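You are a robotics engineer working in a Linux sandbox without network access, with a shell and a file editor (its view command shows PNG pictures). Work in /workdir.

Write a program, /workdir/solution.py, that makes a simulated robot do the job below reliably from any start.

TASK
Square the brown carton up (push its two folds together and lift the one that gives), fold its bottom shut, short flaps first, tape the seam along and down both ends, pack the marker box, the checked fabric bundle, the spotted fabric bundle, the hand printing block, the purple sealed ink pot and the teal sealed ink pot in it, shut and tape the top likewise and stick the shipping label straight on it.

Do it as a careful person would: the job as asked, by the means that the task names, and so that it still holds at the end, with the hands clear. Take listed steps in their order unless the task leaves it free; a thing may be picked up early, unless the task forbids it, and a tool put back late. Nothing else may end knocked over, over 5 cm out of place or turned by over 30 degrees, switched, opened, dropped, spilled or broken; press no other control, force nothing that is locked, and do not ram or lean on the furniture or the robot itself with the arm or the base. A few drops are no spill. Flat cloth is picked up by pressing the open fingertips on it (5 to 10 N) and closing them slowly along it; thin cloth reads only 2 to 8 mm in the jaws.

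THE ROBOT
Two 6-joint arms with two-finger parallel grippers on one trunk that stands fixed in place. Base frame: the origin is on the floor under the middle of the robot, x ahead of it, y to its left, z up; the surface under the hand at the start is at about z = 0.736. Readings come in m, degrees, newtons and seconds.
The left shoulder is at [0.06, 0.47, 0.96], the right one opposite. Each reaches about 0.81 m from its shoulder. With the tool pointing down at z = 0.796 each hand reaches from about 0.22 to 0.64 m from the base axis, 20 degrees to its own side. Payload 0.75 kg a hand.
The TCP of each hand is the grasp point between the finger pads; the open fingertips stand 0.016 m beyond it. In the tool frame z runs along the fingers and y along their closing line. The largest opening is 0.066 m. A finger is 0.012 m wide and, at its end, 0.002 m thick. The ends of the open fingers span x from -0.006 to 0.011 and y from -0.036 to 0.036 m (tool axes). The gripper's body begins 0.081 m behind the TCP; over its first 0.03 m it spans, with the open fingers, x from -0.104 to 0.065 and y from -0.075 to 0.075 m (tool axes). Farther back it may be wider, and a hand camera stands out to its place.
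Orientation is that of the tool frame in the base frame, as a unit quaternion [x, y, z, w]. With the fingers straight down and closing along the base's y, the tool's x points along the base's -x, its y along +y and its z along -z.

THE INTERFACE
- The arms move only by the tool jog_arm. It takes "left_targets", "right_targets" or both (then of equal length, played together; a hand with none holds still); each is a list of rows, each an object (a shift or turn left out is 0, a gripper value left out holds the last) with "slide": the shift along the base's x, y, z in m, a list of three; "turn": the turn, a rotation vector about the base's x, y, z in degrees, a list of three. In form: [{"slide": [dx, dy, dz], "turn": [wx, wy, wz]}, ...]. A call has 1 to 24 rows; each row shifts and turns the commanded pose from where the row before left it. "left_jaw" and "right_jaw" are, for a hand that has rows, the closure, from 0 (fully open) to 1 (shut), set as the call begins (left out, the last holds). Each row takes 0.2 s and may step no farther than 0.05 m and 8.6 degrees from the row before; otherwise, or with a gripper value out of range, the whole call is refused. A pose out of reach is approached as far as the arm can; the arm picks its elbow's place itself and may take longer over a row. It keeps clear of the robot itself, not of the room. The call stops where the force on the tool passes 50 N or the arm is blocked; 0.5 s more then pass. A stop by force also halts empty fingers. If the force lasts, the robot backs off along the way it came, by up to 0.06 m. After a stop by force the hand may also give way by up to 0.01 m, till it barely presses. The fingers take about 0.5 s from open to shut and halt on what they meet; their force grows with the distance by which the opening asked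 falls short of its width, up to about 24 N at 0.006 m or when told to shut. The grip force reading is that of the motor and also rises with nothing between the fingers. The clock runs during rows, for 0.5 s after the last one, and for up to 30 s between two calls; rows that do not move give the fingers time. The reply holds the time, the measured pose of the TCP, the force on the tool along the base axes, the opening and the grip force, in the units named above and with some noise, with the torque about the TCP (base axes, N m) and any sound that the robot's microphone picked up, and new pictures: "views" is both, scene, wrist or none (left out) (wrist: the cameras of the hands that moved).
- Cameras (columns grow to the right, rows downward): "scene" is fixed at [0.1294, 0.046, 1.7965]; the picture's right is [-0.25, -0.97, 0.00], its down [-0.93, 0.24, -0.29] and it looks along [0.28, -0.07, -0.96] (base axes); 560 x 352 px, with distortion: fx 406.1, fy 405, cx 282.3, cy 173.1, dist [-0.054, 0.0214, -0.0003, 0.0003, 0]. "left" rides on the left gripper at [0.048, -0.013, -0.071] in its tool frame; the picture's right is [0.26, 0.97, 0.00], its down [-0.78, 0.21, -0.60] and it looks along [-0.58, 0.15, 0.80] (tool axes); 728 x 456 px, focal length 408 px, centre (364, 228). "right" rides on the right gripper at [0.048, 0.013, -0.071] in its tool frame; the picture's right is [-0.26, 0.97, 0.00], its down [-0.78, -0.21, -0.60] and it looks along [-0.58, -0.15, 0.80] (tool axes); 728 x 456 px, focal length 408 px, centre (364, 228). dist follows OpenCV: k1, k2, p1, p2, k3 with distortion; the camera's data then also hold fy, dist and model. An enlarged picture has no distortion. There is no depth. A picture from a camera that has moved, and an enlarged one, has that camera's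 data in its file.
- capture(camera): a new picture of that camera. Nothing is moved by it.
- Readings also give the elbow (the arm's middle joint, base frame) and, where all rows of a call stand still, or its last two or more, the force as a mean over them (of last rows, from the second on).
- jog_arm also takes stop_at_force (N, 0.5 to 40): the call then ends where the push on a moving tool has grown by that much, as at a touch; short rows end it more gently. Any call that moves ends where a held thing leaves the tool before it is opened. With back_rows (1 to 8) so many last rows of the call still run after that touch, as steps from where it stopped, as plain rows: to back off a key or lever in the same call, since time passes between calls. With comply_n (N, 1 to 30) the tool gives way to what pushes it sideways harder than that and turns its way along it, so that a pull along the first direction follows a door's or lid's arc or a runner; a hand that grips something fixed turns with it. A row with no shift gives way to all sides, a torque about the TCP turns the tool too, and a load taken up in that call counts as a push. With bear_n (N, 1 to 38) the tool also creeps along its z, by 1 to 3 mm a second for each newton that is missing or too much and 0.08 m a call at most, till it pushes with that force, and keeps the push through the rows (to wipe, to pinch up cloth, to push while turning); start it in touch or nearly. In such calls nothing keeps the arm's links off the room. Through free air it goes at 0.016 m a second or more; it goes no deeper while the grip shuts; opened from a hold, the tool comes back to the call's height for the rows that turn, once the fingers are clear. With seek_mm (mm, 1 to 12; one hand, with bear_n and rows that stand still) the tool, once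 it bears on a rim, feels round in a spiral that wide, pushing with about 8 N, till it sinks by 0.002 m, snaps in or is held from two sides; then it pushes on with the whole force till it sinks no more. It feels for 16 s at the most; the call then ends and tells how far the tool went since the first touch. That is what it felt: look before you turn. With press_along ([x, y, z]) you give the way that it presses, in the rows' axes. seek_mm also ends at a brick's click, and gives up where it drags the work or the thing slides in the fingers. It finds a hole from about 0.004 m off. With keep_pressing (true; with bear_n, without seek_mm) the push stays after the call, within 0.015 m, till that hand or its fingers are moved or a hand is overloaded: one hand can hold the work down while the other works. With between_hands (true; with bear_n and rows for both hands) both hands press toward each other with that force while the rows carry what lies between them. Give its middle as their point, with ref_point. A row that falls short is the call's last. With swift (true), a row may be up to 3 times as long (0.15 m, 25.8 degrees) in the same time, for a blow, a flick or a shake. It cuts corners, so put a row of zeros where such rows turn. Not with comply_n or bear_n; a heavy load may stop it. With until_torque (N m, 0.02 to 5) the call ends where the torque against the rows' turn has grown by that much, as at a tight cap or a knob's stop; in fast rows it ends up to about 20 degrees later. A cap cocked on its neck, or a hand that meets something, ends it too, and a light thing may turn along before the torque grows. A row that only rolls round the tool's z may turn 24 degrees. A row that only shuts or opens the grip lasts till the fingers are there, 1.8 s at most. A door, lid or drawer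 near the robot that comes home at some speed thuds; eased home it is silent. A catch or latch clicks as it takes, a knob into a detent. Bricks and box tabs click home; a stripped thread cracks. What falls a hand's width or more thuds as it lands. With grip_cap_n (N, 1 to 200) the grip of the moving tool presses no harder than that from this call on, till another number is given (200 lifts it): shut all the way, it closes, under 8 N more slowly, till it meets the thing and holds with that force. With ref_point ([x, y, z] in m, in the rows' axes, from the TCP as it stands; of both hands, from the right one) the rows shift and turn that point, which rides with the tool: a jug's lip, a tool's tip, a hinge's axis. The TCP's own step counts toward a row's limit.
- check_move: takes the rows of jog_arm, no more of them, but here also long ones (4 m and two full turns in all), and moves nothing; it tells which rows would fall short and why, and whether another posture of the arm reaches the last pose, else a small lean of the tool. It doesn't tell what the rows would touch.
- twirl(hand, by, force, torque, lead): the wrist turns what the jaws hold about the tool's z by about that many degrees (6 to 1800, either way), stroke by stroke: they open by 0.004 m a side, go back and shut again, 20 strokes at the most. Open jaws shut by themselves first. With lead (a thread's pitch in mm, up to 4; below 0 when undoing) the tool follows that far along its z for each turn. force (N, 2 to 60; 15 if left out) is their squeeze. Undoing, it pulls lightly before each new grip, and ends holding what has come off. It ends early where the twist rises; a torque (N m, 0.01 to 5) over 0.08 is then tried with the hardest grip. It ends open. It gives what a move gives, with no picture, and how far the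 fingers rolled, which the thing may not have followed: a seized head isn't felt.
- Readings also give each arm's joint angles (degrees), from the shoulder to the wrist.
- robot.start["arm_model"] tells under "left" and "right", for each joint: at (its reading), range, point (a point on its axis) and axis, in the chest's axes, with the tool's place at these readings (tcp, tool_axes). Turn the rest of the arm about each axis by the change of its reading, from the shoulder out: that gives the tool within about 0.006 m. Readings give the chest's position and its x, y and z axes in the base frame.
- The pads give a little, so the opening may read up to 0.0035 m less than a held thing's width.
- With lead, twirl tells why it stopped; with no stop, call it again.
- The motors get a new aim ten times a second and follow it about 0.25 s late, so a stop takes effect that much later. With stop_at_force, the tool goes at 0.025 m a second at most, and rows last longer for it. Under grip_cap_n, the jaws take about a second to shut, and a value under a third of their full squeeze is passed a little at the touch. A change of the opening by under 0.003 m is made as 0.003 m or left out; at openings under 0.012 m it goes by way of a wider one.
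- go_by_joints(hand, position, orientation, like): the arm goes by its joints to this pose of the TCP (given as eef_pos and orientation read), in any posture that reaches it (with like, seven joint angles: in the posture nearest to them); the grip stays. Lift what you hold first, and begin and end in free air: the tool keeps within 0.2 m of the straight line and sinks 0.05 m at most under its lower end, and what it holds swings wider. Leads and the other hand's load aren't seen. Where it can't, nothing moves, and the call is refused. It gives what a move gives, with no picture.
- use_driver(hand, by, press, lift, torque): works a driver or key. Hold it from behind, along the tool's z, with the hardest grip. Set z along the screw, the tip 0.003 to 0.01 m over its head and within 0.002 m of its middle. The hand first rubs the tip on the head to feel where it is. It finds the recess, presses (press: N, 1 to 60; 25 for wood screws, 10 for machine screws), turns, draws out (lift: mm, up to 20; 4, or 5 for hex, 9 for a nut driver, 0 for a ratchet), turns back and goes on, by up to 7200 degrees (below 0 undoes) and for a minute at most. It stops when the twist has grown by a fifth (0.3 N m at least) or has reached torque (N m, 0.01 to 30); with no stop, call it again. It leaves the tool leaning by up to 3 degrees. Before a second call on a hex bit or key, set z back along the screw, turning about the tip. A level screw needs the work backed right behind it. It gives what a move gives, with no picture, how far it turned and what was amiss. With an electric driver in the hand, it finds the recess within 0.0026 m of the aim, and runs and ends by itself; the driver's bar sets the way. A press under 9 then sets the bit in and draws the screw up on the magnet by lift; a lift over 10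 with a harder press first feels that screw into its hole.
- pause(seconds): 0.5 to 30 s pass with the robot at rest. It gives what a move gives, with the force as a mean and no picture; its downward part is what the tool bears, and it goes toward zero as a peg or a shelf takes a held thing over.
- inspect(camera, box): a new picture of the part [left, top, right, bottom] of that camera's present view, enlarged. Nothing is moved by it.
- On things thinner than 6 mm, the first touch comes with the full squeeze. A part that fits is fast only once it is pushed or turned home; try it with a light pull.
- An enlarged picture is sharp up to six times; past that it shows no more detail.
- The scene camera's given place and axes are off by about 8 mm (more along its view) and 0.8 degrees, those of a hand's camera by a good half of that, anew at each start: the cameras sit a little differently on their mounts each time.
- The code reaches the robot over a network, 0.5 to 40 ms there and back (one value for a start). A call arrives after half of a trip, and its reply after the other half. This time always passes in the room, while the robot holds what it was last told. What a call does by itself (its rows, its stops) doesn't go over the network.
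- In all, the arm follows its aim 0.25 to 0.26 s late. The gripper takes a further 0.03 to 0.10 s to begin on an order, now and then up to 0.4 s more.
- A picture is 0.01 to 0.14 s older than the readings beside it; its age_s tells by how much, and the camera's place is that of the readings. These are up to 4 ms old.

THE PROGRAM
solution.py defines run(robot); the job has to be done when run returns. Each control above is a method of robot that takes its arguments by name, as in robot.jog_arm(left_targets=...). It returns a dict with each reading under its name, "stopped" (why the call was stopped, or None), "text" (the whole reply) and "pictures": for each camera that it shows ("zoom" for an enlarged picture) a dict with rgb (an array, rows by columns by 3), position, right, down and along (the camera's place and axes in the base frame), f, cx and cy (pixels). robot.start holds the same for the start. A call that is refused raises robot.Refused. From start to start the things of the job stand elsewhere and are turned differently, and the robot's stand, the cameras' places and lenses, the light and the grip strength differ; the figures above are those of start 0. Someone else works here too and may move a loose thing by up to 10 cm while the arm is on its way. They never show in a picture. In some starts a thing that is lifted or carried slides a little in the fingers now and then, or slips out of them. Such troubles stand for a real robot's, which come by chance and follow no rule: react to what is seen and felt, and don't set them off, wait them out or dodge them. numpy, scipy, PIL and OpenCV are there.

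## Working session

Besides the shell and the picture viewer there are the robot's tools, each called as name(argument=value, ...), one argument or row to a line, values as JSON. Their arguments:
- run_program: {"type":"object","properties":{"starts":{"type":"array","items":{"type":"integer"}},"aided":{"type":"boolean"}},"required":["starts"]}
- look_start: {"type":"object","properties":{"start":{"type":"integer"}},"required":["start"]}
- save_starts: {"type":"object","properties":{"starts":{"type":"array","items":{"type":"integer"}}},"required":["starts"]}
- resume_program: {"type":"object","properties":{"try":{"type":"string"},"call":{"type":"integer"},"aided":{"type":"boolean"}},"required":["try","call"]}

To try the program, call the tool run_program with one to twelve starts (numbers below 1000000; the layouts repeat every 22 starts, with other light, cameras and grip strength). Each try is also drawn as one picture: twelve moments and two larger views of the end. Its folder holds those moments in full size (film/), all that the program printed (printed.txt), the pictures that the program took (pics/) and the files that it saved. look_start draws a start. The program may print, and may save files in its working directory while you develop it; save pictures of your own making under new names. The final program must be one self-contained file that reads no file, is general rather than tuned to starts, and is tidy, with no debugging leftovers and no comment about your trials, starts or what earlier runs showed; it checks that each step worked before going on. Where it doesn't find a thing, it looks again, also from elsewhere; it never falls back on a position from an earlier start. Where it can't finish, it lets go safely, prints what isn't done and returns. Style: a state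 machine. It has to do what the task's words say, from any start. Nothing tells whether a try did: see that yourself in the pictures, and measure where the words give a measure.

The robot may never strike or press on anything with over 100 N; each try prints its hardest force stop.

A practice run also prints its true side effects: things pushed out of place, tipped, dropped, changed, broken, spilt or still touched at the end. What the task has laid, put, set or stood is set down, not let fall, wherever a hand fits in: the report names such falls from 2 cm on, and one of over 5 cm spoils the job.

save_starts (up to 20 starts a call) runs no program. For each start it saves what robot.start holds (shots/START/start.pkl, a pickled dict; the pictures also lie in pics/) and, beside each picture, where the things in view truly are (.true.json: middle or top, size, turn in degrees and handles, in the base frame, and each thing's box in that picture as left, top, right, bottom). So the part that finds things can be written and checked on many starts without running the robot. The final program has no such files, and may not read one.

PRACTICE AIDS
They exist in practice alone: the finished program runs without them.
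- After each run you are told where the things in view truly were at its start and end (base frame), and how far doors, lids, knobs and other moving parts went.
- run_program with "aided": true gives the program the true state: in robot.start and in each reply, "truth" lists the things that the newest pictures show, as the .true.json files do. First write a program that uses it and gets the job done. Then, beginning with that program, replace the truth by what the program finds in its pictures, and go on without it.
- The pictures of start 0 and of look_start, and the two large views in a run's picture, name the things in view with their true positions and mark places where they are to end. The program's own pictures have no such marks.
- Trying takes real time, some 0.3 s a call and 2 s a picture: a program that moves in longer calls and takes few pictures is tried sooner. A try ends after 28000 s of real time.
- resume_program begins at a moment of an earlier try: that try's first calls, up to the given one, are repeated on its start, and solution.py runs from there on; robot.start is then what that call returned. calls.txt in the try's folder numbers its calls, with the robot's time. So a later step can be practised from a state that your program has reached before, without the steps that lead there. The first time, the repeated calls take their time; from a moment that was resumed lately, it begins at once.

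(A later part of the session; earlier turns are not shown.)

```bash
cd /workdir; cat src/30_calibration.py src/40_sight.py src/45_things.py
```

```text
# ------------------------------------------------------------- calibration
# The joints' zeros and the cameras' mounts are off. They are found by matching features between pictures
# taken in many postures and adjusting the errors and the features' places until all pictures agree.

SURVEY = np.array([
    (-9, 14, 120, 77, 86, -42), (-4, 2, 143, 104, 63, -46), (-14, -16, 131, 91, 54, 63), (-9, -1, 125, 105, 50, 69),
    (31, 24, 50, 43, 93, 77), (22, 36, 33, 45, 107, 78), (62, -4, 92, -28, 63, 138), (61, -5, 146, -101, 52, 37),
    (36, 45, 27, -16, 111, -37), (49, 23, 47, -20, 96, -109), (69, -2, 98, -75, 71, -126),
    (62, -13, 131, -98, 40, -118), (25, -10, 105, 0, 70, 0), (5, 0, 100, 10, 100, -20)], float)
ERROR_SPREAD = np.r_[np.tile([4.0] * 5 + [2.0] + [0.004] * 3 + [0.4] * 3, 2), [0.008] * 3 + [0.8] * 3]


class Shot:
    """A picture's features, and how its camera's pose follows from the errors (left arm, right arm, scene)."""

    def __init__(self, picture, arm=None):
        self.picture, self.stated = picture, stated_pose(picture)
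        self.side, self.q = (arm.side, arm.read_q) if arm else (0, None)
        self.columns = {1: slice(0, 12), -1: slice(12, 24), 0: slice(24, 30)}[self.side]
        grey = cv2.cvtColor(picture["rgb"], cv2.COLOR_RGB2GRAY)
        grey = cv2.convertScaleAbs(grey, alpha=220 / max(np.percentile(grey, 99), 60))
        lit = cv2.erode(cv2.morphologyEx(grey, cv2.MORPH_CLOSE, np.ones((15, 15), np.uint8)), np.ones((9, 9), np.uint8))
        points, marks = cv2.SIFT_create(1500, contrastThreshold=0.025).detectAndCompute(grey, np.uint8(lit > 50))
        pixels = np.array([point.pt for point in points]).reshape(-1, 2) + 0.25
        self.xy = (pixels - vec(picture["cx"], picture["cy"])) / picture["f"]
        self.marks = np.sqrt(marks / marks.sum(1, keepdims=True)) if len(points) else np.zeros((0, 128))

    def pose(self, errors):
        if self.side:
            return hand_camera(self.side, self.q, self.stated, errors[self.columns])
        return scene_camera(self.stated, errors[self.columns])

    def slopes(self, errors):
        """How the camera shifts and turns (in radians) with each error."""
        slopes, degree = np.zeros((6, 30)), math.radians(1)
        if self.side:
            tool, axes, points = linkage(self.side, self.q + errors[self.columns][:6])
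            none = np.zeros((3, 3))
            slopes[:, self.columns] = np.block([[np.cross(axes, self.pose(errors).p - points).T * degree, tool.R, none],
                                                [axes.T * degree, none, tool.R * degree]])
        else:
            slopes[:, self.columns] = np.diag([1, 1, 1, degree, degree, degree])
        return slopes

    def rays(self, errors):
        rays = np.c_[self.xy, np.ones(len(self.xy))] @ self.pose(errors).R.T
        return rays / np.linalg.norm(rays, axis=1, keepdims=True)

    def view(self, errors):
        return View(self.picture, self.pose(errors))


def matches(a, b, errors):
    """Pairs of features that look alike and fit one relative pose of the two cameras."""
    if min(len(a.xy), len(b.xy)) < 10 or a.side == b.side == 0:
        return []
    likeness = a.marks @ b.marks.T
    best = np.argpartition(-likeness, 1, axis=1)[:, :2]
    gaps = np.sqrt(np.maximum(2 - 2 * np.take_along_axis(likeness, best, 1), 0))
    mutual = likeness.argmax(0)[best[:, 0]] == np.arange(len(best))
    i = np.flatnonzero(mutual & (gaps[:, 0] < 0.75 * gaps[:, 1]))
    j = best[i, 0]
    across = np.cross(a.rays(errors)[i], b.rays(errors)[j])
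    near = np.abs(across @ (a.pose(errors).p - b.pose(errors).p)) < 0.1 * np.linalg.norm(across, axis=1)
    i, j = i[near], j[near]
    if len(i) < 10:
        return []
    fitting = cv2.findEssentialMat(a.xy[i], b.xy[j], np.eye(3), cv2.RANSAC, 0.999, 0.0025)[1]
    if fitting is None or np.count_nonzero(fitting) < 10:
        return []
    return zip(i[fitting.ravel() > 0], j[fitting.ravel() > 0])


def landmarks(shots, errors):
    """Places of features seen in several shots, and their sightings as rows (shot, landmark, x, y)."""
    first = np.cumsum([0] + [len(shot.xy) for shot in shots])
    links = np.array([(first[m] + i, first[n] + j) for m, a in enumerate(shots) for n, b in enumerate(shots[:m])
                      for i, j in matches(a, b, errors)]).reshape(-1, 2)
    graph = sparse.coo_matrix((np.ones(len(links)), links.T), shape=(first[-1], first[-1]))
    group = sparse.csgraph.connected_components(graph, directed=False)[1]
    owner = np.repeat(np.arange(len(shots)), np.diff(first))
    xy, rays = np.vstack([shot.xy for shot in shots]), np.vstack([shot.rays(errors) for shot in shots])
    eyes = np.array([shot.pose(errors).p for shot in shots])[owner]
    places, sightings = [], []
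    for label in np.flatnonzero(np.bincount(group) >= 3):
        members = np.flatnonzero(group == label)
        across = np.eye(3) - rays[members, :, None] * rays[members, None, :]
        if len(set(owner[members])) < len(members) or np.linalg.eigvalsh(across.sum(0))[0] < 0.02:
            continue
        place = np.linalg.solve(across.sum(0), np.einsum("nij,nj->i", across, eyes[members]))
        if 0.2 < place[0] < 1.3 and 0.6 < place[2] < 1.4:
            sightings += [(owner[k], len(places), *xy[k]) for k in members]
            places.append(place)
    return np.array(places), np.array(sightings).reshape(-1, 4)


def adjust(shots):
    """The errors that make the shots agree, and the number of well fitting sightings in each shot."""
    errors = np.zeros(30)
    places, sightings = landmarks(shots, errors)
    if len(places) < 30:
        return errors, np.zeros(len(shots))
    shot_of, place_of = sightings[:, :2].astype(int).T
    sharpness = np.array([min(shot.picture["f"], 700) for shot in shots])[shot_of]
    for step in range(30):
        poses = [shot.pose(errors) for shot in shots]
        axes = np.array([pose.R for pose in poses])[shot_of]
        offset = places[place_of] - np.array([pose.p for pose in poses])[shot_of]
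        seen = np.einsum("nji,nj->ni", axes, offset)
        depth = np.maximum(seen[:, 2:], 0.03)
        miss = (seen[:, :2] / depth - sightings[:, 2:]) * sharpness[:, None]
        weight = 1 / (1 + (miss ** 2).sum(1) / max(1.2, 40 * 0.75 ** step) ** 2)
        lens = np.concatenate([np.broadcast_to(np.eye(2), (len(seen), 2, 2)), -(seen[:, :2] / depth)[..., None]], 2)
        by_place = np.einsum("nab,ncb->nac", lens, axes) * (sharpness[:, None] / depth)[..., None]
        by_pose = np.concatenate([-by_place, np.cross(by_place, offset[:, None])], 2)
        by_error = by_pose @ np.array([shot.slopes(errors) for shot in shots])[shot_of]
        slopes = np.concatenate([by_place, by_error, miss[..., None]], 2)
        own = np.zeros((len(places), 3, 34))
        np.add.at(own, place_of, np.einsum("n,nai,naj->nij", weight, by_place, slopes))
        solved = np.linalg.solve(own[:, :, :3] + 10 * np.eye(3), own[:, :, 3:])
        reduced = (np.einsum("n,nai,naj->ij", weight, by_error, slopes[..., 3:], optimize=True)
                   - np.einsum("pai,paj->ij", own[:, :, 3:33], solved))
        prior = 4 / ERROR_SPREAD ** 2
        change = -np.linalg.solve(reduced[:, :30] + np.diag(prior), reduced[:, 30] + prior * errors)
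        errors = errors + change
        places = places - solved[:, :, 30] - solved[:, :, :30] @ change
    return errors, np.bincount(shot_of[np.linalg.norm(miss, axis=1) < 2], minlength=len(shots))


def survey(rig, postures):
    """Shots from both hands in the given postures, then from the scene camera with the arms parked."""
    shots = []
    for q in postures:
        rig.swing({arm: q for arm in rig.arms})
        rig.hold(*rig.arms, rows=2, views="wrist")
        shots += [Shot(rig.reply["pictures"][arm.name], arm) for arm in rig.arms]
    rig.park(*rig.arms)
    for centre in ((0.77, 0.1, 0.86), (0.77, -0.1, 0.86), (0.55, 0.32, 0.75), (0.38, 0.32, 0.75), (0.43, -0.05, 0.75),
                   (0.45, -0.45, 0.78), (0.7, -0.55, 0.78), (0.87, 0.48, 0.78)):
        shots.append(Shot(rig.enlarge(vec(*centre), 0.13)))
    return shots


def calibrate(rig):
    """Find and apply the errors, and learn how the table looks to each camera. Returns the views taken."""
    shots = survey(rig, SURVEY)
    errors, sightings = adjust(shots)
    if np.median(sightings) < 30:
        shots += survey(rig, SURVEY + vec(4, -3, 0, 6, -4, 10))
        errors, sightings = adjust(shots)
    if np.median(sightings) < 15:
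        raise Trouble("the cameras' pictures do not fit together")
    for arm, error in zip(rig.arms, errors[:24].reshape(2, 12)):
        arm.goal_q, arm.error = arm.goal_q + error[:6] - arm.error[:6], error
    rig.scene_error = errors[24:]
    views = {side: [shot.view(errors) for shot in shots if shot.side == side] for side in (1, -1, 0)}
    rig.left.tint, rig.right.tint, rig.scene_tint = tints = [table_tint(group) for group in views.values()]
    for group, tint in zip(views.values(), tints):
        for view in group:
            view.tint = tint
    return views[1] + views[-1]


# ------------------------------------------------------------------- sight
# A thing is a list of convex pieces and a set of colours. It is found by moving its outline about until that
# covers as much of its colours, and as little of the table, as it can.

TABLE = 0.736


def brick(low, high):
    return np.array(list(itertools.product(*zip(low, high))), float)


WORKING_PLACE = brick((0.3, -0.4, TABLE), (0.6, 0.4, TABLE + 0.12))


def drum(x, y, radius, low, high):
    return np.array([vec(x, y, z) + radius * heading(a) for a in range(0, 360, 15) for z in (low, high)])


def widened(pieces, margin):
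    return [np.vstack([piece + margin * heading(a) for a in range(0, 360, 60)]) for piece in pieces]


def outline(view, pieces):
    mask = np.zeros(view.rgb.shape[:2], np.uint8)
    for piece in pieces:
        ahead = piece[view.pose.local(piece)[:, 2] > 0.01]
        if len(ahead):
            cv2.fillConvexPoly(mask, cv2.convexHull(np.int32(np.clip(view.project(ahead), -4000, 4000) * 16)), 1, shift=4)
    return mask


def hidden(view, pieces, behind):
    """How much of some pieces' outline others cover."""
    region = outline(view, pieces)
    return np.count_nonzero(region & outline(view, behind)) / max(np.count_nonzero(region), 1)


def fit(views, colours, shape, guess, steps, stiffness=0.0, doubt=0.0):
    """The numbers, near a guess, for which `shape` gives the pieces that fit the views best; `stiffness` is the
    cost of a step from the guess, and `doubt` that of each pixel covered."""
    evidence = [view.evidence(colours) - doubt for view in views]
    guess, steps = vec(*guess), vec(*steps)

    def misfit(change):
        pieces = shape(*(guess + change * steps))
        covered = sum(float(np.vdot(e, outline(view, pieces))) for view, e in zip(views, evidence))
        return stiffness * change @ change - covered

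    change = np.zeros(len(guess))
    for size in (1, -0.6, 0.25):
        simplex = np.vstack([change, change + size * np.eye(len(guess))])
        change = optimize.minimize(misfit, change, method="Nelder-Mead",
                                   options={"initial_simplex": simplex, "xatol": 0.02, "fatol": 5}).x
    return guess + change * steps


def share(view, colours, region):
    """How much of a region of a view shows these colours."""
    return float(view.painted(*colours)[region > 0].sum() / max(np.count_nonzero(region), 1))


def blobs(view, colours, height, size, count=8):
    """The places at a height where patches of these colours and of about this size show, the clearest first."""
    cell = size / 12
    grid = np.stack(np.meshgrid(np.arange(0.1, 0.95, cell), np.arange(-0.85, 0.85, cell), [height]), -1)[:, :, 0]
    columns, rows = np.float32(view.project(grid)).transpose(2, 0, 1)
    plan = cv2.remap(np.float32(view.painted(*colours)), columns, rows, cv2.INTER_LINEAR)
    patch = cv2.GaussianBlur(plan, (0, 0), 3.5) - cv2.GaussianBlur(plan, (0, 0), 8)
    peaks = (patch == cv2.dilate(patch, np.ones((9, 9)))) & (patch > 0.08)
    return grid[peaks][np.argsort(-patch[peaks])[:count]]


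def table_tint(views):
    """How the table's top looks to a camera: it is the least red of the large things there."""
    grid = np.array([(x, y, TABLE) for x in np.arange(0.36, 0.8, 0.01) for y in np.arange(-0.65, 0.5, 0.01)])
    samples = []
    for view in views:
        pixels = view.project(grid)
        columns, rows = np.int32(pixels[view.shows(pixels)]).T
        samples.append(view.shades[rows, columns])
    samples = np.vstack(samples)
    samples = samples[samples[:, 2] > np.percentile(samples[:, 2], 75) - 0.6]
    tint = np.median(samples[samples[:, 0] < np.percentile(samples[:, 0], 35)], axis=0)
    for _ in range(5):
        tint = np.median(samples[np.linalg.norm(samples[:, :2] - tint[:2], axis=1) < 0.06], axis=0)
    return tint


def table_edge(view, height):
    """The near edge of the table, as a pose on it whose x points across the table."""
    grid = np.stack(np.meshgrid(np.arange(0.1, 0.55, 0.003), np.arange(-0.55, 0.55, 0.01), [0]), -1)[:, :, 0]
    top, options = np.float32(view.painted("table") * np.exp(2 * view.shades[..., 2])), []
    for yaw in np.arange(-20, 20, 0.5):
        columns, rows = np.float32(view.project(placed(0, 0, height, yaw).points(grid))).transpose(2, 0, 1)
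        profile = cv2.remap(top, columns, rows, cv2.INTER_LINEAR).mean(0)
        rise = np.convolve(profile, [1, 1, 1, 1, 0, -1, -1, -1, -1], "valid")
        options.append((rise.max(), grid[0, rise.argmax() + 4, 0], yaw))
    _, distance, yaw = max(options)
    return Pose(distance * heading(yaw) + height * UP, rot(UP, yaw))


class Thing:
    """A loose thing. Its pieces are given about its foot, with x along it; `pose` is where it was last seen,
    and `lies` holds the ways in which it may lie."""

    lies, alarms = [placed(0, 0, 0, 0)], 0

    def __init__(self, name, colours, pieces, patch, period, patch_at=(0, 0), least_likeness=0.4):
        self.name, self.colours, self.pieces, self.least_likeness = name, colours, pieces, least_likeness
        self.patch, self.patch_at, self.period = patch, vec(*patch_at, 0), period
        self.low, self.high = np.vstack(pieces).min(0), np.vstack(pieces).max(0)
        self.middle, self.pose = (self.low + self.high) / 2, None

    def at(self, pose):
        return [pose.points(piece) for piece in self.pieces]

    def likeness(self, view, pose):
        """Near 1 where all the thing's colours show, they fill each piece, and neither they nor paper lie round it."""
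        pieces = self.at(pose)
        inside, wide = outline(view, pieces), outline(view, widened(pieces, 0.018))
        own = min(*(share(view, self.colours, outline(view, [piece])) for piece in pieces),
                  *(4 * share(view, [colour], inside) for colour in self.colours))
        return min(2 * own, 0.8 + 0.2 * own) - 1.5 * share(view, (*self.colours, "white"), wide > inside)

    def refine(self, views, pose):
        def shifted(x, y, yaw):
            return Pose(vec(x, y, pose.p[2]), rot(UP, yaw - pose.yaw) @ pose.R)

        x, y, yaw = fit(views, self.colours, lambda *place: self.at(shifted(*place)), (*pose.p[:2], pose.yaw), (0.008, 0.008, 10))
        return shifted(x, y, wrap(yaw, self.period))

    def match(self, view, spot):
        """The pose that fits a view best with the thing's patch of colour about at a spot."""
        evidence = view.evidence(self.colours)

        def covered(pose):
            return np.vdot(evidence, outline(view, self.at(pose)))

        def fitted(lie):
            turns, middle, pose = [placed(*spot, yaw).then(lie) for yaw in range(0, self.period, 10)], spot, None
            for shifts in ((-0.3, 0, 0.3), (0,)):
                options = [turn.moved(level(middle - turn.at(*self.patch_at - shift * self.patch * X))) for turn in turns for shift in shifts]
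                pose = self.refine([view], max(options, key=covered))
                middle = pose.at(*self.patch_at)
            return pose

        return max(map(fitted, self.lies), key=covered)

    def search(self, view, height, near, within):
        """The poses near a place, with their origins at a height, where the view seems to show the thing; the likeliest first."""
        spots = blobs(view, self.colours, height + self.high[2], self.patch) - self.high[2] * UP
        options = [self.match(view, spot) for spot in spots if norm(level(spot - near)) < within]
        options = [pose for pose in options if self.likeness(view, pose) > 0.4]
        return sorted(options, key=lambda pose: -self.likeness(view, pose))


class Good(Thing):
    """A thing to pack. `hold` tells where the fingers take it (along it, how high, how wide it is there), how the
    hand leans and how hard it squeezes; `slot` is its pose in the carton."""

    def __init__(self, name, colour, pieces, patch, period, hold, slot):
        super().__init__(name, (colour,), pieces, patch, period)
        self.along, self.height, self.width, self.lean, self.squeeze = hold
        self.slot, self.gape = placed(*slot), min(self.width + 0.02, WIDE)

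    def grip(self, roll=0.0):
        """The hand's pose in the good's frame."""
        return tip_at(vec(self.along, 0, self.height + 0.02 * abs(sin(roll))), rot(X, roll) @ pitched(X, self.lean))

    @property
    def square_grips(self):
        return [self.grip(roll) for roll in (0, 4, -4, 8, -8)]

    @property
    def far_grips(self):
        """Grips that reach farther, as they lean more and may sit askew."""
        along = -0.025 if self.period == 180 else self.along
        return [tip_at(vec(along, 0, self.height + 0.02 * abs(sin(roll))), rot(heading(skew), roll) @ pitched(heading(skew), 34))
                for skew in ((0, 10, -10, 18, -18) if self.period > 15 else (0,)) for roll in (0, 5, -5, 10, -10, 14, -14)]

    def stowed(self):
        """The hand's pose in the carton. It only just fits between the long flaps, so it rolls to reach aside."""
        upright = self.slot.then(self.grip())
        rolled = [upright.swung(upright.at(*TIP), Y, roll) for roll in np.arange(-25, 25, 0.5)]
        hand = min(rolled, key=lambda pose: abs(pose.at(*RAIL)[0]))
        foot = np.vstack(self.pieces) * vec(1, 1, 0)
        return hand.moved((self.slot.p[2] - hand.then(self.grip().inverse()).points(foot)[:, 2].min()) * UP)


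def goods():
    box = [brick((-0.055, -0.0225, 0), (0.055, 0.0225, 0.02))]
    bundle = [brick((-0.049, -0.02, 0.005), (0.049, 0.02, 0.028))]
    block = [brick((-0.024, -0.024, 0.003), (0.024, 0.024, 0.02)), drum(0, 0, 0.011, 0.02, 0.043)]
    pot = [drum(0, 0, 0.022, 0.03, 0.041)]
    return [
        Good("marker box", "blue", box, 0.07, 180, (-0.002, 0.005, 0.045, 25, 5), (0.033, -0.056, 0.007, -90)),
        Good("checked fabric bundle", "pink", bundle, 0.08, 180, (0.024, 0.007, 0.042, 2, 10), (0.036, 0.061, 0.006, -90)),
        Good("spotted fabric bundle", "green", bundle, 0.08, 180, (0.025, 0.007, 0.042, 2, 10), (-0.036, 0.063, 0.006, -90)),
        Good("hand printing block", "card", block, 0.05, 90, (0.004, 0.0255, 0.024, 34, 10), (-0.034, -0.074, 0.007, -96)),
        Good("purple ink pot", "purple", pot, 0.045, 15, (0.004, 0.023, 0.044, 26, 10), (-0.036, -0.018, 0.006, -96)),
        Good("teal ink pot", "teal", pot, 0.045, 15, (0.003, 0.023, 0.044, 22, 10), (0.032, -0.044, 0.027, -90))]


def tape_gun():
    return Thing("tape gun", ("red", "tape"), [GUN_TAPE[0], GUN_RED[0]], 0.11, 360, (-0.1045, 0.059))


def gun_from_near(pose):
    """The gun's handle, and its hub if that is on top: in the hand's shadow the roll loses its colour."""
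    gun = Thing("tape gun", ("red",), GUN_RED if pose.R[2, 2] > 0 else GUN_RED[:1], 0.11, 360)
    gun.pose = pose
    return gun


def shipping_label():
    return Thing("shipping label", ("white",), [brick((-0.057, -0.038, 0), (0.057, 0.038, 0))], 0.09, 180, least_likeness=0.75)


# The gun's frame has its origin in the roller, x from the handle toward the roller and z along the roller's axle.
ROLLER, GUN_HEIGHT, HANDLE, LABEL_HEIGHT = 0.012, 0.029, 0.022, 0.075
FEEDER = [brick((-0.034, -0.059, -LABEL_HEIGHT), (0.086, 0.059, 0)), brick((-0.057, -0.038, -0.005), (0, 0.038, 0))]
GUN_GRIP = tip_at(vec(-0.169, 0.034, -0.024), pitched(X, 43))
GUN_RED = [np.vstack([brick((x, 0.023, -0.012), (-0.165, 0.045, 0.012)) for x in (-0.294, -0.26, -0.23)]),
           drum(-0.1045, 0.059, 0.036, 0.024, 0.024)]
GUN_TAPE = [drum(-0.1045, 0.059, 0.054, -0.024, 0.024),
            np.vstack([drum(0, 0, ROLLER, -0.024, 0.024), drum(-0.06, 0.07, 0.001, -0.024, 0.024)])]
GUN_TAIL = vec(-0.26, 0.034, 0)
# Once it has fallen, it may also stand on its roller and its handle, or lie upside down.
GUN_LIES = [Pose(height * UP, rot(Y, pitch) @ rot(X, roll)) for roll, pitch, height in ((0, 0, 0), (90, -6.8, -0.017), (180, 0, -0.004))]


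def gun_held(droop=0.0, along=0.0, across=0.0):
    """The gun's pose in the tool frame, once it has tipped about its roll and slid between the fingers.
    As a rule the hand's camera bears on the handle and tips the roller up a little."""
    return GUN_GRIP.inverse().then(placed(along, 0, across, 0).swung(vec(-0.1, 0, 0), Y, droop - 4))


def label_grip(slant):
    """The hand's pose in the label's frame; it comes from the right, at this angle to the label's length."""
    return tip_at(vec(-0.051, -0.02, 0), frame(heading(slant) * sin(78) - UP * cos(78), -UP))


def hanging_label():
    """The three thirds of the label as they hang from the fingers, in the frame that it was taken in."""
    edges = np.cumsum([vec(-0.057, 0, 0)] + [0.038 * vec(cos(droop), 0, -sin(droop)) for droop in (4, 18, 24)], axis=0)
    held = placed(0, 0, 0, 0).swung(vec(-0.051, -0.02, 0), X, -22)
    return [held.points([edge + y * Y for edge in pair for y in (-0.038, 0.038)]) for pair in zip(edges, edges[1:])]


def gun_taping(y, z, lean):
    """The gun's pose in the frame of the carton's lid, with its roller on the seam's plane."""
    forward, aside = -UP * cos(lean) - Y * sin(lean), -Y * cos(lean) + UP * sin(lean)
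    return Pose(vec(0, y, z), np.column_stack([forward, aside, np.cross(forward, aside)]))
```

```bash
cd /workdir; cat src/50_carton.py
```

```text
# -------------------------------------------------------------- the carton
# Its frame has the origin in the middle of the end that it stands on, x toward the back wall, y along the seam
# toward the left wall and z up the walls. `corner` is the angle between its walls: 2 when flat, 90 when square.

HALF_LONG, HALF_WIDE, WALL, FLAP, BOARD = 0.12, 0.085, 0.101, 0.0855, 0.0035
TUBE = WALL + 2 * FLAP
STRADDLE, LEVERED = 55, 46
SEAM = np.arange(-0.11, 0.111, 0.02)
CARD = ("card", "tape")
LEFT, RIGHT, BACK, FRONT = range(4)
OPEN_FLAPS, SHUT_FLAPS = (0,) * 4, (90,) * 4


def lying(x, y, table, yaw, corner):
    """The frame of a carton that lies on its front wall, its middle over (x, y) and its bottom toward the robot."""
    away = heading(yaw)
    return Pose(vec(x, y, table + BOARD + HALF_WIDE * sin(corner)) + away * TUBE / 2,
                np.column_stack([UP, np.cross(UP, away), -away]))


class Flap:
    """One of the four upper flaps; its fold is 0 when it stands in line with its wall and 90 when it is shut."""

    def __init__(self, index, hinge, inward, up, half_length):
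        self.index, self.hinge, self.inward, self.up, self.half_length = index, hinge, inward, up, half_length
        self.axis = np.cross(up, inward)

    def outward(self, fold):
        return self.up * sin(fold) - self.inward * cos(fold)

    def point(self, fold, radius, along):
        """A point of its outer face."""
        return (self.hinge + self.axis * along + radius * (self.up * cos(fold) + self.inward * sin(fold))
                + BOARD * self.outward(fold))

    def sheet(self, fold, length):
        outer = [self.point(fold, radius, along) for radius in (0, length) for along in (-self.half_length, self.half_length)]
        return np.vstack([outer, outer - BOARD * self.outward(fold)])

    def torque(self, fold):
        """About what it takes to crease it (N m)."""
        return np.interp(fold, [0, 5, 22, 55, 75, 90], [0, 1.8, 3.2, 3.9, 3.9, 3.2]) * self.half_length


class Carton(namedtuple("Carton", "pose corner upright")):
    """The carton as it was last seen; it is upright once it stands on its shut bottom."""

    @property
    def rim(self):
        return WALL + (BOARD if self.upright else FLAP)

    @property
    def lid(self):
        """The frame in the middle of the shut flaps' upper face."""
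        return self.pose.moved((self.rim + 0.0015) * UP)

    def end(self, side):
        """The frame in the middle of an end wall's upper edge, with y down that wall."""
        return self.lid.then(Pose(side * (HALF_LONG + BOARD) * Y, rot(X, -90)))

    def before_end(self, side):
        """A hand's pose from which its camera sees the end wall on its side."""
        x, way = (0.05, -120) if side > 0 else (-0.09, 45)
        return self.lid.then(tip_at(vec(x, 0.2 * side, 0.01), pitched(heading(way), 15)))

    @property
    def middle(self):
        return self.pose.at(0, 0, (self.rim + FLAP) / 2)

    @property
    def square(self):
        return abs(self.corner - 90) < 11

    def contains(self, point):
        return (np.abs(self.pose.local(point)[:2]) < (HALF_WIDE, HALF_LONG)).all()

    def sheared(self, corner):
        """The carton as it would stand at another corner angle while its back wall is held."""
        shift = HALF_WIDE * (heading(self.corner - 90) - heading(corner - 90))
        return Carton(self.pose.moved(self.pose.R @ shift), corner, self.upright)

    @property
    def flaps(self):
        across = heading(self.corner - 90)
        ends = [(sign * HALF_LONG * Y - BOARD * UP, -sign * heading(self.corner), HALF_WIDE) for sign in (1, -1)]
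        sides = [(sign * HALF_WIDE * across, -sign * X, HALF_LONG) for sign in (1, -1)]
        return [Flap(index, self.pose.at(*(hinge + self.rim * UP)), self.pose.R @ inward, self.pose.R[:, 2], half_length)
                for index, (hinge, inward, half_length) in enumerate(ends + sides)]

    def pinch(self, side):
        """The right hand's pose on the upright back (1) or front (-1) flap."""
        return self.lid.then(tip_at(vec(side * (HALF_WIDE + BOARD / 2), -0.04, FLAP - 0.035), pitched(Y, 36)))

    @property
    def front_pinch(self):
        """The left hand's pose on the front flap, with its camera upward."""
        flap = self.flaps[FRONT]
        return tip_at(flap.point(0, FLAP - 0.023, 0.025), self.pose.R @ frame(vec(0, -sin(48), -cos(48)), -X))

    def back_pinch(self, bend):
        """The right hand's pose on the back flap with its camera upward, and with that flap bent in."""
        hand = tip_at(vec(HALF_WIDE + BOARD / 2, -0.04, self.rim + FLAP - 0.04), frame(vec(0, sin(30), -cos(30)), X))
        return self.sheared(90).pose.then(hand.swung(vec(HALF_WIDE, 0, self.rim), Y, -bend))

    def at_corners(self, side, pose, gap=0.0):
        """A hand's pose with its open jaws astride the back left or the front right edge, were the carton at a pose."""
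        skew = 18 + 0.45 * pose.yaw
        way = -side * heading(90 - skew)
        between = side * (vec(HALF_WIDE + BOARD, HALF_LONG + BOARD, 0) - WIDE / 2 * heading(skew)) + 0.67 * self.rim * UP
        return pose.then(tip_at(between - 0.003 * way + side * gap * heading(60), pitched(way, 55)))

    def pieces(self, folds=OPEN_FLAPS):
        pieces = [flap.sheet(fold, FLAP) for flap, fold in zip(self.flaps, folds)]
        walls = [flap.sheet(0, -self.pose.local(flap.hinge)[2]) for flap in self.flaps]
        return pieces + ([np.vstack(walls)] if self.upright else walls)


def flat_carton(x, y, yaw, table):
    return [np.vstack(Carton(lying(x, y, table, yaw, 2), 2, False).pieces())]


def straddle(crease, yaw, corner, gap=0.0):
    """Tool poses (left, right) in which the open jaws straddle the two folds of a carton that rests on a crease."""
    left = heading(yaw + 90)
    front = atan2(HALF_WIDE * sin(corner), HALF_LONG + HALF_WIDE * cos(corner)) * np.interp(corner, [2, 20], [0, 1])
    front += np.interp(corner, [70, 120], [0, 8])
    end = corner - front
    spread = np.interp(corner, [2, 45, 90], [12, 14, 25])
    poses = []
    for side, length, lower, upper in ((1, 2 * HALF_LONG, front, end), (-1, 2 * HALF_WIDE, end, front)):
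        out, tilt = side * left, upper + spread
        fold = crease + length * (out * cos(lower) + UP * sin(lower))
        tip = fold + out * gap - UP * np.interp(corner, [18, 30], [0.0015 if side > 0 else 0.003, 0])
        axes = frame(-out * sin(tilt) - UP * cos(tilt), left * cos(tilt) - side * UP * sin(tilt))
        poses.append(tip_at(tip, axes, side * WIDE / 2))
    return poses


def standing_track(q, carton, end):
    """The right arm's joint track that turns the pinched carton to another frame, just clear of the table."""
    start, square = carton.sheared(90).pose, Carton(placed(0, 0, 0, 0), 90, carton.upright)
    corners = np.vstack(square.sheared(min(carton.corner + 16, 90)).pieces())
    middle, final, track = corners.mean(0), posture(-1, end.moved(0.012 * UP).then(square.back_pinch(-7))), []
    for done in np.linspace(0, 1, 37)[1:]:
        even = q + (final - q) * done
        held = square.back_pinch(np.interp(done, [0, 0.3, 1], [-18, -4, -7])).inverse()
        wanted = start.at(*middle) * (1 - done) + end.at(*middle) * done
        wanted[2] = end.p[2] + np.interp(done, [0, 0.2, 0.5, 1], [0, 0, 0.018, 0.012])

        def miss(arm_joints):
            tube = tool_pose(-1, np.r_[arm_joints, even[3:]]).then(held)
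            return np.r_[tube.at(*middle)[:2], tube.points(corners)[:, 2].min()] - wanted

        track.append(np.r_[optimize.least_squares(miss, even[:3]).x, even[3:]])
    return track


def touching(point, outward, axes, aside=0.0):
    """The tool pose in which the edge of a fingertip rests on a face at a point."""
    return tip_at(point + outward * (np.abs(outward @ axes) @ vec(0.006, 0.0012, 0)), axes, aside)


def tape_contrast(view, face, places):
    """How much a face's middle differs from the card on either side, at those places along its y that no arm hides."""
    def shade(y, low, high):
        points = [(side * x, y + along, 0) for side in (1, -1) for x in np.linspace(low, high, 6) for along in (-0.003, 0, 0.003)]
        return np.median(view.shades_at(face.points(points)), axis=0)

    clear = [y for y in places if hidden(view, [face.points(drum(0, y, 0.014, 0, 0))], view.arms) < 0.2]
    return np.array([norm(shade(y, 0.004, 0.014) - shade(y, 0.042, 0.065)) for y in clear or places])


def at_ends(side, pivot, gap=0.0):
    """A hand's pose with its shut fingers on an end wall; their ends only grip when they meet it nearly square."""
    outward = side * Y
    return pivot.then(touching((HALF_LONG + BOARD + gap) * outward, outward, pitched(-outward, 83)))


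class Stroke(namedtuple("Stroke", "arm flap radius along axes aside", defaults=[0.0])):
    """How a fingertip folds a flap: where it touches the flap, and how the hand is held."""

    def point(self, fold):
        return self.flap.point(fold, self.radius, self.along)

    def pose(self, fold, gap=0.0):
        outward = self.flap.outward(fold)
        return touching(self.point(fold) + gap * outward, outward, self.axes, self.aside)

    def force(self, fold):
        return self.flap.torque(fold) / self.radius


def floor_plan(view, pose):
    """The shades inside the open carton at a pose, laid out as from above."""
    grid = np.stack(np.meshgrid(np.arange(-0.06, 0.061, 0.002), np.arange(-0.11, 0.111, 0.002), [0.025]), -1)[:, :, 0]
    return view.shades_at(pose.points(grid))


def change_between(before, after):
    """How fully the most changed patch, of about a small good's size, differs between two floor plans."""
    change = cv2.GaussianBlur(after - before, (0, 0), 1)
    changed = np.linalg.norm((change - np.median(change, axis=(0, 1))) * (2, 2, 1), axis=-1) > 0.2
    return cv2.blur(np.float32(changed), (17, 17), borderType=cv2.BORDER_CONSTANT).max()
```

```bash
cd /workdir; sed -n 1,440p src/60_job.py
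```

```text
# ----------------------------------------------------------------- the job

LYING_X, FOLDING_Y, BEARING, LOADED_REACH = 0.475, -0.045, 15, 0.54


def lifted(side, pose, height, reach=0.575):
    """A hand's pose that much higher, drawn in if need be so that its wrist stays within reach of the shoulder."""
    wrist = pose.at(0, 0, -HAND) + height * UP - shoulder(side)
    surplus = max(norm(level(wrist)) - math.sqrt(reach ** 2 - wrist[2] ** 2), 0)
    return pose.moved(height * UP - surplus * unit(level(wrist)))


def raised(side, q, height, reach=0.575):
    """The same for a posture, with the wrist's joints unchanged."""
    return np.r_[posture(side, lifted(side, tool_pose(side, q), height, reach))[:3], q[3:]]


class Job:
    """A state machine: each state is a method that does one step, checks it and returns the next state. A failed
    check raises Trouble; each stage of the job names a state that then sees how things stand and picks up from there."""

    MOST_MISHAPS = 4

    def __init__(self, robot):
        self.rig = Rig(robot)
        self.left, self.right = self.rig.arms
        self.goods, self.gun, self.label = goods(), tape_gun(), shipping_label()
        self.stages = [("find the things", "review_table"),
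                       ("square the carton up", "review_tube"),
                       ("fold and tape its bottom", "review_flaps"),
                       ("turn it over", "review_box"),
                       *((f"pack the {good.name}", "review_good") for good in self.goods),
                       ("fold and tape its top", "review_flaps"),
                       ("stick the label on", "review_label")]
        self.table, self.crease_strength, self.mishaps = TABLE, 1.1, 0
        self.edge = self.carton = self.crease_site = self.standing_sites = self.taping_sites = None
        self.gun_in_hand = self.gun_rest = self.pick = self.inside = self.slant = None
        self.folds, self.creased, self.rips = OPEN_FLAPS, np.zeros(4), Counter()
        self.gun_dropped = self.levered = self.lid_held = self.over_carton = self.label_laid = False

    def run(self):
        state = self.get_ready
        while state:
            state = self.step(state)
        print("Not done: " + "; ".join(task for task, _ in self.stages) if self.stages else "All done.")

    def step(self, state):
        try:
            return state()
        except Trouble as trouble:
            print(f"{state.__name__}: {trouble}")
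            self.mishaps += 1
            if self.mishaps <= self.MOST_MISHAPS:
                return getattr(self, self.stages[0][1])
            return self.give_up if self.mishaps <= self.MOST_MISHAPS + 3 else None

    def end_stage(self):
        self.stages.pop(0)
        self.mishaps, self.creased, self.rips = 0, np.zeros(4), Counter()

    def give_up(self):
        self.put_down_gun()
        self.put_down_good()
        self.withdraw(self.right, self.left)

    # ---- clearing the hands

    def rise(self, arm, height=0.23):
        """Raise a hand's fingertips straight up to a height above the table."""
        arm.relax()
        track = [arm.goal_q]
        for _ in np.arange(arm.goal.at(*TIP)[2], self.table + height, 0.015):
            q = joints_for(arm.side, lifted(arm.side, tool_pose(arm.side, track[-1]), 0.015), track[-1])[0]
            track.append(q if ease(q) > -3 and np.abs(q - track[-1]).max() < 8 else raised(arm.side, track[-1], 0.015))
        self.rig.play({arm: track})

    def withdraw(self, *arms):
        """Let go, back away and park, one hand after the other; a hand that holds the carton goes last."""
        for arm in sorted(arms, key=lambda arm: arm.holds):
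            arm.relax()
            if self.levered and arm is self.left:
                self.release_back_flap()
            if np.abs(arm.goal_q - arm.parked).max() > 5:
                self.rig.hold(arm)
                self.rig.grip({arm: min(arm.opening + 0.016, WIDE)}, grip_cap_n=200)
                for length in (0.06, 0.03):
                    clear = arm.goal.moved(0.01 * UP - length * arm.goal.R[:, 2])
                    if ease(joints_for(arm.side, clear, arm.goal_q)[0]) > -6 and clear.at(0, 0, -HAND)[0] > 0.15:
                        self.rig.move({arm: clear}, speed=0.05)
                        break
                self.rise(arm, 0.32)
                self.rig.park(arm)
            self.rig.go_by_joints(arm, arm.parked)
            self.lid_held &= arm is self.right

    # ---- looking

    def views_of_table(self, arm, thing):
        """One view after another, from the scene camera and from a free hand; first those of where a thing lay."""
        def from_hand(q):
            self.rig.swing({arm: q}, jaws={arm: WIDE})
            view = self.rig.look(arm)
            self.rig.park(arm)
            return view

        if thing.pose:
            yield self.rig.overlook(thing.pose.at(*thing.middle), 0.2)
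            way = thing.pose.at(*thing.middle) - shoulder(arm.side)
            turn, nod = np.clip(-arm.side * bearing(way), -15, 35), min(122 - atan2(norm(level(way)) - 0.26, 0.45), 115)
            yield from_hand(vec(turn, -10, 95, 0, nod, 0))
        for y in (0.35, 0, 0.6, -0.35):
            yield self.rig.overlook(vec(0.48, y * arm.side, self.table), 0.26)
        yield from map(from_hand, SURVEY[[13, 4, 12, 6]])

    def past_carton(self, view):
        """A view in which the carton counts for nothing; the printing block and the tape gun have its colours."""
        elsewhere = outline(view, widened(self.carton.pieces(self.folds), 0.007)) == 0
        for colour in CARD:
            view.colours[colour] &= elsewhere
        return view

    def find(self, thing, arm, height=0.0):
        """Look until a view clearly shows the whole thing and what lies round it; failing that, take the best sight."""
        sights, region = [], (thing.pose.at(*thing.patch_at), 0.35 + 0.05 * self.mishaps) if thing.pose else (shoulder(arm.side), 0.78)
        for view in map(self.past_carton, self.views_of_table(arm, thing)):
            for pose in thing.search(view, arm.table + height, *region):
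                close = self.past_carton(self.rig.overlook(pose.at(*thing.middle), 0.07 + norm(thing.high - thing.low) / 2))
                pose = thing.refine([view, close], pose)
                whole = view if view.shows(view.project(np.vstack(thing.at(pose))), 15).all() else close
                likeness, unseen = thing.likeness(whole, pose), self.hidden_share(whole, thing, pose)
                if likeness > 0.8 and unseen < 0.25:
                    thing.pose = pose
                    return
                if likeness > thing.least_likeness:
                    sights.append((likeness - 0.3 * unseen, pose))
        if not sights:
            raise Trouble(f"the {thing.name} is not to be seen")
        thing.pose = max(sights, key=lambda sight: sight[0])[1]

    def hidden_share(self, view, thing, pose):
        """How much of a thing's least visible piece the arms hide, and the carton if the thing lies beyond that."""
        middle, camera = pose.at(*thing.middle), view.pose.p
        beyond = norm(level(middle - camera)) > norm(level(self.carton.middle - camera)) and not self.carton.contains(middle)
        screens = view.arms + (self.carton.pieces(self.folds) if beyond and self.carton.square else [])
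        return max(hidden(view, [piece], screens) for piece in thing.at(pose))

    @staticmethod
    def confirm(thing, view, within=0.012):
        """Make sure, with a hand about to take a thing, that it still lies where it was seen; gives its shift.
        If the two sights disagree again and again, it is the cameras that do, and they get more leeway."""
        pose = thing.refine([view], thing.pose)
        shift = pose.at(*thing.middle) - thing.pose.at(*thing.middle)
        if share(view, thing.colours, outline(view, thing.at(pose))) < 0.2 or norm(shift) > within * (1 + thing.alarms):
            thing.alarms += 1
            raise Trouble(f"the {thing.name} has been moved")
        thing.alarms = 0
        return shift

    def confirm_carton(self, folds=OPEN_FLAPS):
        """The same for the carton, however it stands or lies."""
        middle = self.carton.middle
        view = self.rig.overlook(middle, 0.25)

        def pieces(x, y, yaw):
            return self.carton._replace(pose=self.carton.pose.swung(middle, UP, yaw).moved(vec(x, y, 0))).pieces(folds)

        x, y, yaw = fit([view], CARD, pieces, (0, 0, 0), (0.01, 0.01, 4), stiffness=100)
        if math.hypot(x, y) > 0.009 + 0.002 * self.mishaps or abs(yaw) > 4:
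            raise Trouble("the carton has been moved")

    def check_carton(self, view, pieces):
        region = outline(view, pieces)
        bare = cv2.erode(np.uint8(view.painted("table")), np.ones((7, 7), np.uint8))
        if share(view, CARD, region) < min(0.3, 0.55 - 0.7 * hidden(view, pieces, view.arms)) or bare[region > 0].mean() > 0.03:
            raise Trouble("the carton is not as it should be")

    def spot_carton(self, height):
        """A view of the whole working place, and the middle of the carton in it if its top is so high."""
        view = self.rig.overlook(vec(0.45, 0, self.table), 0.4)
        spots = blobs(view, CARD, self.table + height, 0.35)
        if not len(spots):
            raise Trouble("the carton is not to be seen")
        return view, spots[0]

    def see_flat_carton(self):
        view, spot = self.spot_carton(0)
        x, y, yaw = fit([view], ("card",), lambda *place: flat_carton(*place, self.table), (*spot[:2], 0), (0.03, 0.03, 12))
        self.carton = Carton(lying(x, y, self.table, yaw, 2), 2, False)
        self.check_carton(view, self.carton.pieces())
        return view

    def see_lying_carton(self, middle, *corner):
        def carton(x, y, yaw, corner=90):
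            return Carton(lying(x, y, self.table, yaw, max(corner, 2)), max(corner, 2), self.carton.upright)

        view = self.rig.overlook(middle, 0.28)
        self.carton = carton(*fit([view], CARD, lambda *numbers: carton(*numbers).pieces(),
                                  (*middle[:2], 0, *corner), (0.02, 0.02, 6, 8)[:3 + len(corner)]))
        self.check_carton(view, self.carton.pieces())

    def see_carton(self, folds=OPEN_FLAPS, sheared=False):
        """Find the standing carton near where it was."""
        def carton(x, y, yaw, corner=90):
            return Carton(placed(x, y, self.table, yaw), corner, self.carton.upright)

        view, count = self.rig.overlook(self.carton.middle, 0.23), 3 + sheared
        if sheared:
            self.carton = max(map(self.carton.sheared, range(15, 100, 5)),
                              key=lambda option: np.vdot(view.evidence(CARD), outline(view, option.pieces(folds))))
        guess, steps = (*self.carton.pose.p[:2], self.carton.pose.yaw, self.carton.corner), (0.012, 0.012, 5, 6)
        self.carton = carton(*fit([view], CARD, lambda *numbers: carton(*numbers).pieces(folds), guess[:count], steps[:count], stiffness=60))
        self.folds = folds
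        self.check_carton(view, self.carton.pieces(folds))
        return view

    def stands_at(self, site, shift, turn):
        return norm(level(self.carton.pose.p - site.p)) < shift and abs(self.carton.pose.yaw - site.yaw) < turn

    def stands_for_taping(self):
        """Whether the gun can get round the carton; there is more leeway toward the right shoulder."""
        site = self.taping_sites[self.carton.upright].then(placed(-0.005, -0.007, 0, 1.5))
        return self.stands_at(site, 0.021 + 0.002 * self.mishaps, 4 + 0.5 * self.mishaps)

    # ---- getting ready

    def get_ready(self):
        rig = self.rig
        for arm in rig.arms:
            rig.go_by_joints(arm, READY)
        hand_views = calibrate(rig)
        view = self.see_flat_carton()
        guess = (*self.carton.middle[:2], bearing(-self.carton.pose.R[:, 2]), TABLE)
        self.table = fit([view] + hand_views[6:12] + hand_views[20:26], ("card",), flat_carton, guess, (0.004, 0.004, 1, 0.006))[3] + 0.002
        self.left.table = self.right.table = self.table
        self.edge = table_edge(view, self.table)
        return self.take_stock

    def take_stock(self):
        """Find all things, and choose where the carton is to stand."""
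        for thing in self.goods:
            self.find(thing, self.left)
        self.find(self.gun, self.right, GUN_HEIGHT)
        self.find(self.label, self.right, LABEL_HEIGHT)
        edge = self.edge.at(0, -self.edge.p[1] - 0.08, 0)[0]
        ahead = np.clip(edge + 0.075, 0.41, 0.45) - shoulder(-1)[0]
        self.taping_sites = []
        for reach in (0.548, 0.575):
            aside = min(math.sqrt(reach ** 2 - ahead ** 2), 0.43)
            self.taping_sites.append(placed(*(shoulder(-1)[:2] + (ahead, aside)), self.table, atan2(aside, ahead)))

        near = max(edge + 0.055, 0.35)

        def room(y):
            folds = np.array(list(itertools.product(np.arange(near - 0.14, LYING_X + 0.14, 0.02),
                                                    (y - 2 * HALF_WIDE, y + 2 * HALF_LONG), [self.table])))
            hands = [self.room_at_folds(vec(x, y, self.table + BOARD), 0) for x in np.linspace(near, LYING_X, 4)]
            return min(self.room(folds), *hands, 0.03) - 0.01 * abs(y + 0.05)

        self.crease_site = vec(near, max(np.arange(-0.15, 0.03, 0.005), key=room), BOARD)
        ahead = np.clip(edge + 0.1, 0.385, 0.42)
        self.standing_sites = [placed(ahead, min(self.crease_site[1] - 0.01, FOLDING_Y), self.table, -4),
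                               placed(ahead, 0.6 * (ahead - 0.385), self.table, 2)]
        self.end_stage()
        return self.line_up

    def review_table(self):
        self.withdraw(*self.rig.arms)
        return self.get_ready if self.mishaps > 1 or not self.edge else self.take_stock

    def room(self, points, but=None):
        """How far some points keep from the loose things on the table."""
        return clearance(points, [piece for thing in (*self.goods, self.gun) if thing is not but for piece in thing.at(thing.pose)])

    def room_at_folds(self, crease, yaw):
        return self.room(np.vstack([pose.points(hand_points(WIDE)) for pose in straddle(crease, yaw, 2, 0.008)]))

    # ---- opening the carton

    def feel_table(self, poses):
        """Lower the outer fingertips, unless they are beyond its edge, onto the table and note its height for each hand."""
        poses = {arm: pose for arm, pose in poses.items() if self.edge.local(pose.at(*arm.push_point))[0] > 0.012}
        for depth in np.arange(0.003, 0.02, 0.0025):
            self.rig.move({arm: pose.moved(-depth * UP) for arm, pose in poses.items()}, speed=0.02)
            for arm in poses:
                arm.table = arm.pose.at(*arm.push_point)[2]
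            poses = {arm: pose for arm, pose in poses.items() if arm.lag()[2] > -0.004}
            if not poses:
                break
        felt = [arm.table for arm in self.rig.arms]
        if poses or np.abs(np.subtract(felt, self.table)).max() > 0.005 + 0.001 * self.mishaps:
            self.left.table = self.right.table = self.table
            raise Trouble("the fingers did not come down on the table")
        self.table = np.mean(felt)

    def at_folds(self, crease, yaw, corner=2, gap=0.0):
        return {arm: pose.moved(arm.table * UP) for arm, pose in zip(self.rig.arms, straddle(crease, yaw, corner, gap))}

    def squeeze(self, stations, force, seat=0, speed=0.06):
        """Push the folds together, and toward the crease that the carton rests on, while the hands go through
        stations (crease, yaw, corner); gives their distance."""
        arms, poses = self.rig.arms, [self.at_folds(*station) for station in stations]
        crease, yaw = stations[-1][:2]
        for arm in arms:
            down_the_wall = unit(crease + arm.table * UP - poses[-1][arm].at(*arm.push_point))
            arm.push = seat * down_the_wall - arm.side * force * heading(yaw + 90)
        self.rig.move({arm: [pose[arm] for pose in poses] for arm in arms}, speed=speed)
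        return norm(np.subtract(*(arm.pose.at(*arm.push_point) for arm in arms)))

    def line_up(self):
        """Take the flat carton between the hands, where they have room, and slide it straight before the robot."""
        rig, arms, site = self.rig, self.rig.arms, self.crease_site
        self.see_flat_carton()
        yaw = bearing(-self.carton.pose.R[:, 2])
        crease = level(self.carton.middle) - (HALF_LONG - HALF_WIDE) * heading(yaw + 90) + BOARD * UP

        def stations(along):
            start, end = crease + along * heading(yaw), site + along * X
            return [(start + (end - start) * done, yaw * (1 - done)) for done in np.linspace(0, 1, 6)]

        def room(along):
            return min(0.012, *(self.room_at_folds(p + self.table * UP, turn) for p, turn in stations(along))) - 0.02 * abs(along)

        way = stations(max(np.arange(-0.1, 0.041, 0.01), key=room))
        crease, end = way[0][0], way[-1][0]
        for arm in arms:
            arm.push_point = TIP + arm.side * WIDE / 2 * Y
        over = self.at_folds(crease + 0.1 * UP, yaw, gap=0.008)
        rig.swing({arm: posture(arm.side, pose) for arm, pose in over.items()}, jaws=dict.fromkeys(arms, WIDE))
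        rig.settle(*arms, within=0.002)
        self.confirm_carton()
        rig.move(self.at_folds(crease + 0.01 * UP, yaw, gap=0.008), speed=0.06)
        rig.settle(*arms)
        self.feel_table({arm: pose.moved((arm.table - pose.at(*arm.push_point)[2]) * UP) for arm, pose in over.items()})
        rig.move(self.at_folds(crease + 0.001 * UP, yaw, gap=0.008), speed=0.02)
        rig.move(self.at_folds(crease, yaw), speed=0.02)
        self.squeeze([(crease, yaw)], 4)
        span = self.squeeze(way[1:], 4, speed=0.03)
        if abs(span - 2 * (HALF_LONG + HALF_WIDE)) > 0.013:
            raise Trouble("the carton is not between the hands")
        for arm in arms:
            arm.relax()
        for place in (end + 0.003 * UP, site + 0.004 * UP, site):
            rig.move(self.at_folds(place, 0, gap=0.006), speed=0.03)
        return self.square_up

    def square_up(self):
        """Push the two folds together, lift them until the carton is square, and lay it down again."""
        rig, arms, site = self.rig, self.rig.arms, self.crease_site

        def squeeze(corners, force, seat=0):
            return self.squeeze([(site, 0, corner) for corner in corners], force, seat)

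        rig.settle(*arms)
        flat = [squeeze([2], force) for force in (0, 5, 9)][-1]
        squeeze([6, 12, 18], 9)
        if not any(flat - squeeze([18], force) > 0.002 + 0.00005 * force for force in (14, 18, 22, 25)):
            squeeze([18], 9)
            squeeze([12, 6, 2], 5)
            raise Trouble("the folds do not give")
        for corner, force in ((18, 12), (22, 10), (30, 8)):
            squeeze([corner], force)
        site = vec(LYING_X, *site[1:])
        lack = 0.0
        for corners, force, seat in (([30], 7, 1), ([38], 5, 5), ([50], 3, 7), ([62], 2, 8), ([70, 78], 2, 8), ([87], 2, 8),
                                     ([96], 2, 8), ([87, 78], 2, 8), ([64, 50], 2, 8), ([40], 2, 8)):
            wanting = sum(arm.lag() @ (-arm.side * Y) + 0.001 for arm in arms) / sum(arm.give(Y) for arm in arms)
            lack = np.clip(lack + 0.7 * wanting, -5, 3)
            squeeze(corners, force + lack, seat)
        for arm in arms:
            arm.relax()
        rig.move({arm: [arm.goal.moved(vec(0, 0.02 * arm.side, 0)), arm.goal.moved(vec(0, 0.06 * arm.side, 0.025))] for arm in arms}, speed=0.05)
        rig.move({arm: arm.goal.moved(0.13 * UP) for arm in arms})
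        rig.park(*arms)
        self.see_lying_carton(site + vec(0, 0.05, self.table + 0.05), 30)
        if self.carton.corner < 18:
            raise Trouble("the carton has sprung flat again")
        return self.stand_up

    def stand_up(self):
        """Take the lying carton by the upper flap of its near end and stand it on its far end."""
        rig, right = self.rig, self.right
        square = self.carton.sheared(90)
        pinch = square.back_pinch(-28)
        pinch = pinch.moved((square.back_pinch(0).p[2] - pinch.p[2]) * UP)
        before = pinch.moved(-0.055 * pinch.R[:, 2])
        rig.swing({right: posture(-1, before.moved(0.1 * UP), -1)}, jaws={right: 0.056})
        rig.move({right: before})
        self.confirm_carton()
        rig.move({right: pinch}, speed=0.08)
        rig.grip({right: SHUT})
        rig.move({right: square.back_pinch(-18)}, speed=0.05)
        self.check_pinch(right)
        site = self.standing_sites[self.carton.upright]
        site = site.moved((right.table - site.p[2]) * UP)
        rig.cross(right, standing_track(right.goal_q, self.carton, site))
        rig.settle(right)
        self.carton = square._replace(pose=site)
        rig.move({right: [self.carton.back_pinch(0).moved(height * UP) for height in (0.008, -0.002)]}, speed=0.03)
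        rig.move({right: self.carton.back_pinch(-3).moved(max(-right.lag()[2], 0) * UP)}, speed=0.03)
        self.check_pinch(right)
        self.see_carton(sheared=not self.carton.upright)
        self.end_stage()
        return self.let_go if self.carton.upright else self.crease_walls

    def crease_walls(self):
        """The open tube springs back askew: shear it well past square by its long flaps, so that it stays open."""
        rig, left, right = self.rig, self.left, self.right
        start, back = self.carton, right.goal
        rig.swing({left: posture(1, start.front_pinch.moved(0.07 * UP), -1)}, jaws={left: 0.03})
        rig.settle(left)
        rig.move({left: start.front_pinch}, speed=0.06)
        rig.grip({left: SHUT})
        self.check_pinch(left)

        def shift(corner):
            y = start.sheared(90).pose.p[1]
            return (np.interp(corner, [min(start.corner, 80), 90, 140], [y, FOLDING_Y, FOLDING_Y + 0.025]) - y) * Y

        for corners, force in (((58, 74, 90), 1.4), ((105, 120, 130, 140), 2.6), ((120, 105, 88), 0)):
            for arm in rig.arms:
                arm.push_point, arm.push = TIP, -arm.side * force * start.pose.R[:, 1]
            rig.move({left: [start.sheared(corner).front_pinch.moved(shift(corner)) for corner in corners],
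                      right: [back.moved(shift(corner)) for corner in corners]}, speed=0.06)
        rig.grip({left: 0.03})
        rig.move({left: [left.goal.moved(vec(0, aside, 0.06)) for aside in (0.01, 0.16)]}, speed=0.1)
        self.carton = start._replace(pose=start.pose.moved(shift(90)))
        self.see_carton(sheared=True)
        if not self.carton.square:
            raise Trouble("the carton does not stay square")
        return self.fold_left

    def review_tube(self):
        """See whether the open tube lies or stands."""
        self.withdraw(*self.rig.arms)
        view, spot = self.spot_carton(0.05)
        evidence = view.evidence(CARD) - 0.2

        def standing(x, y, yaw, corner):
```

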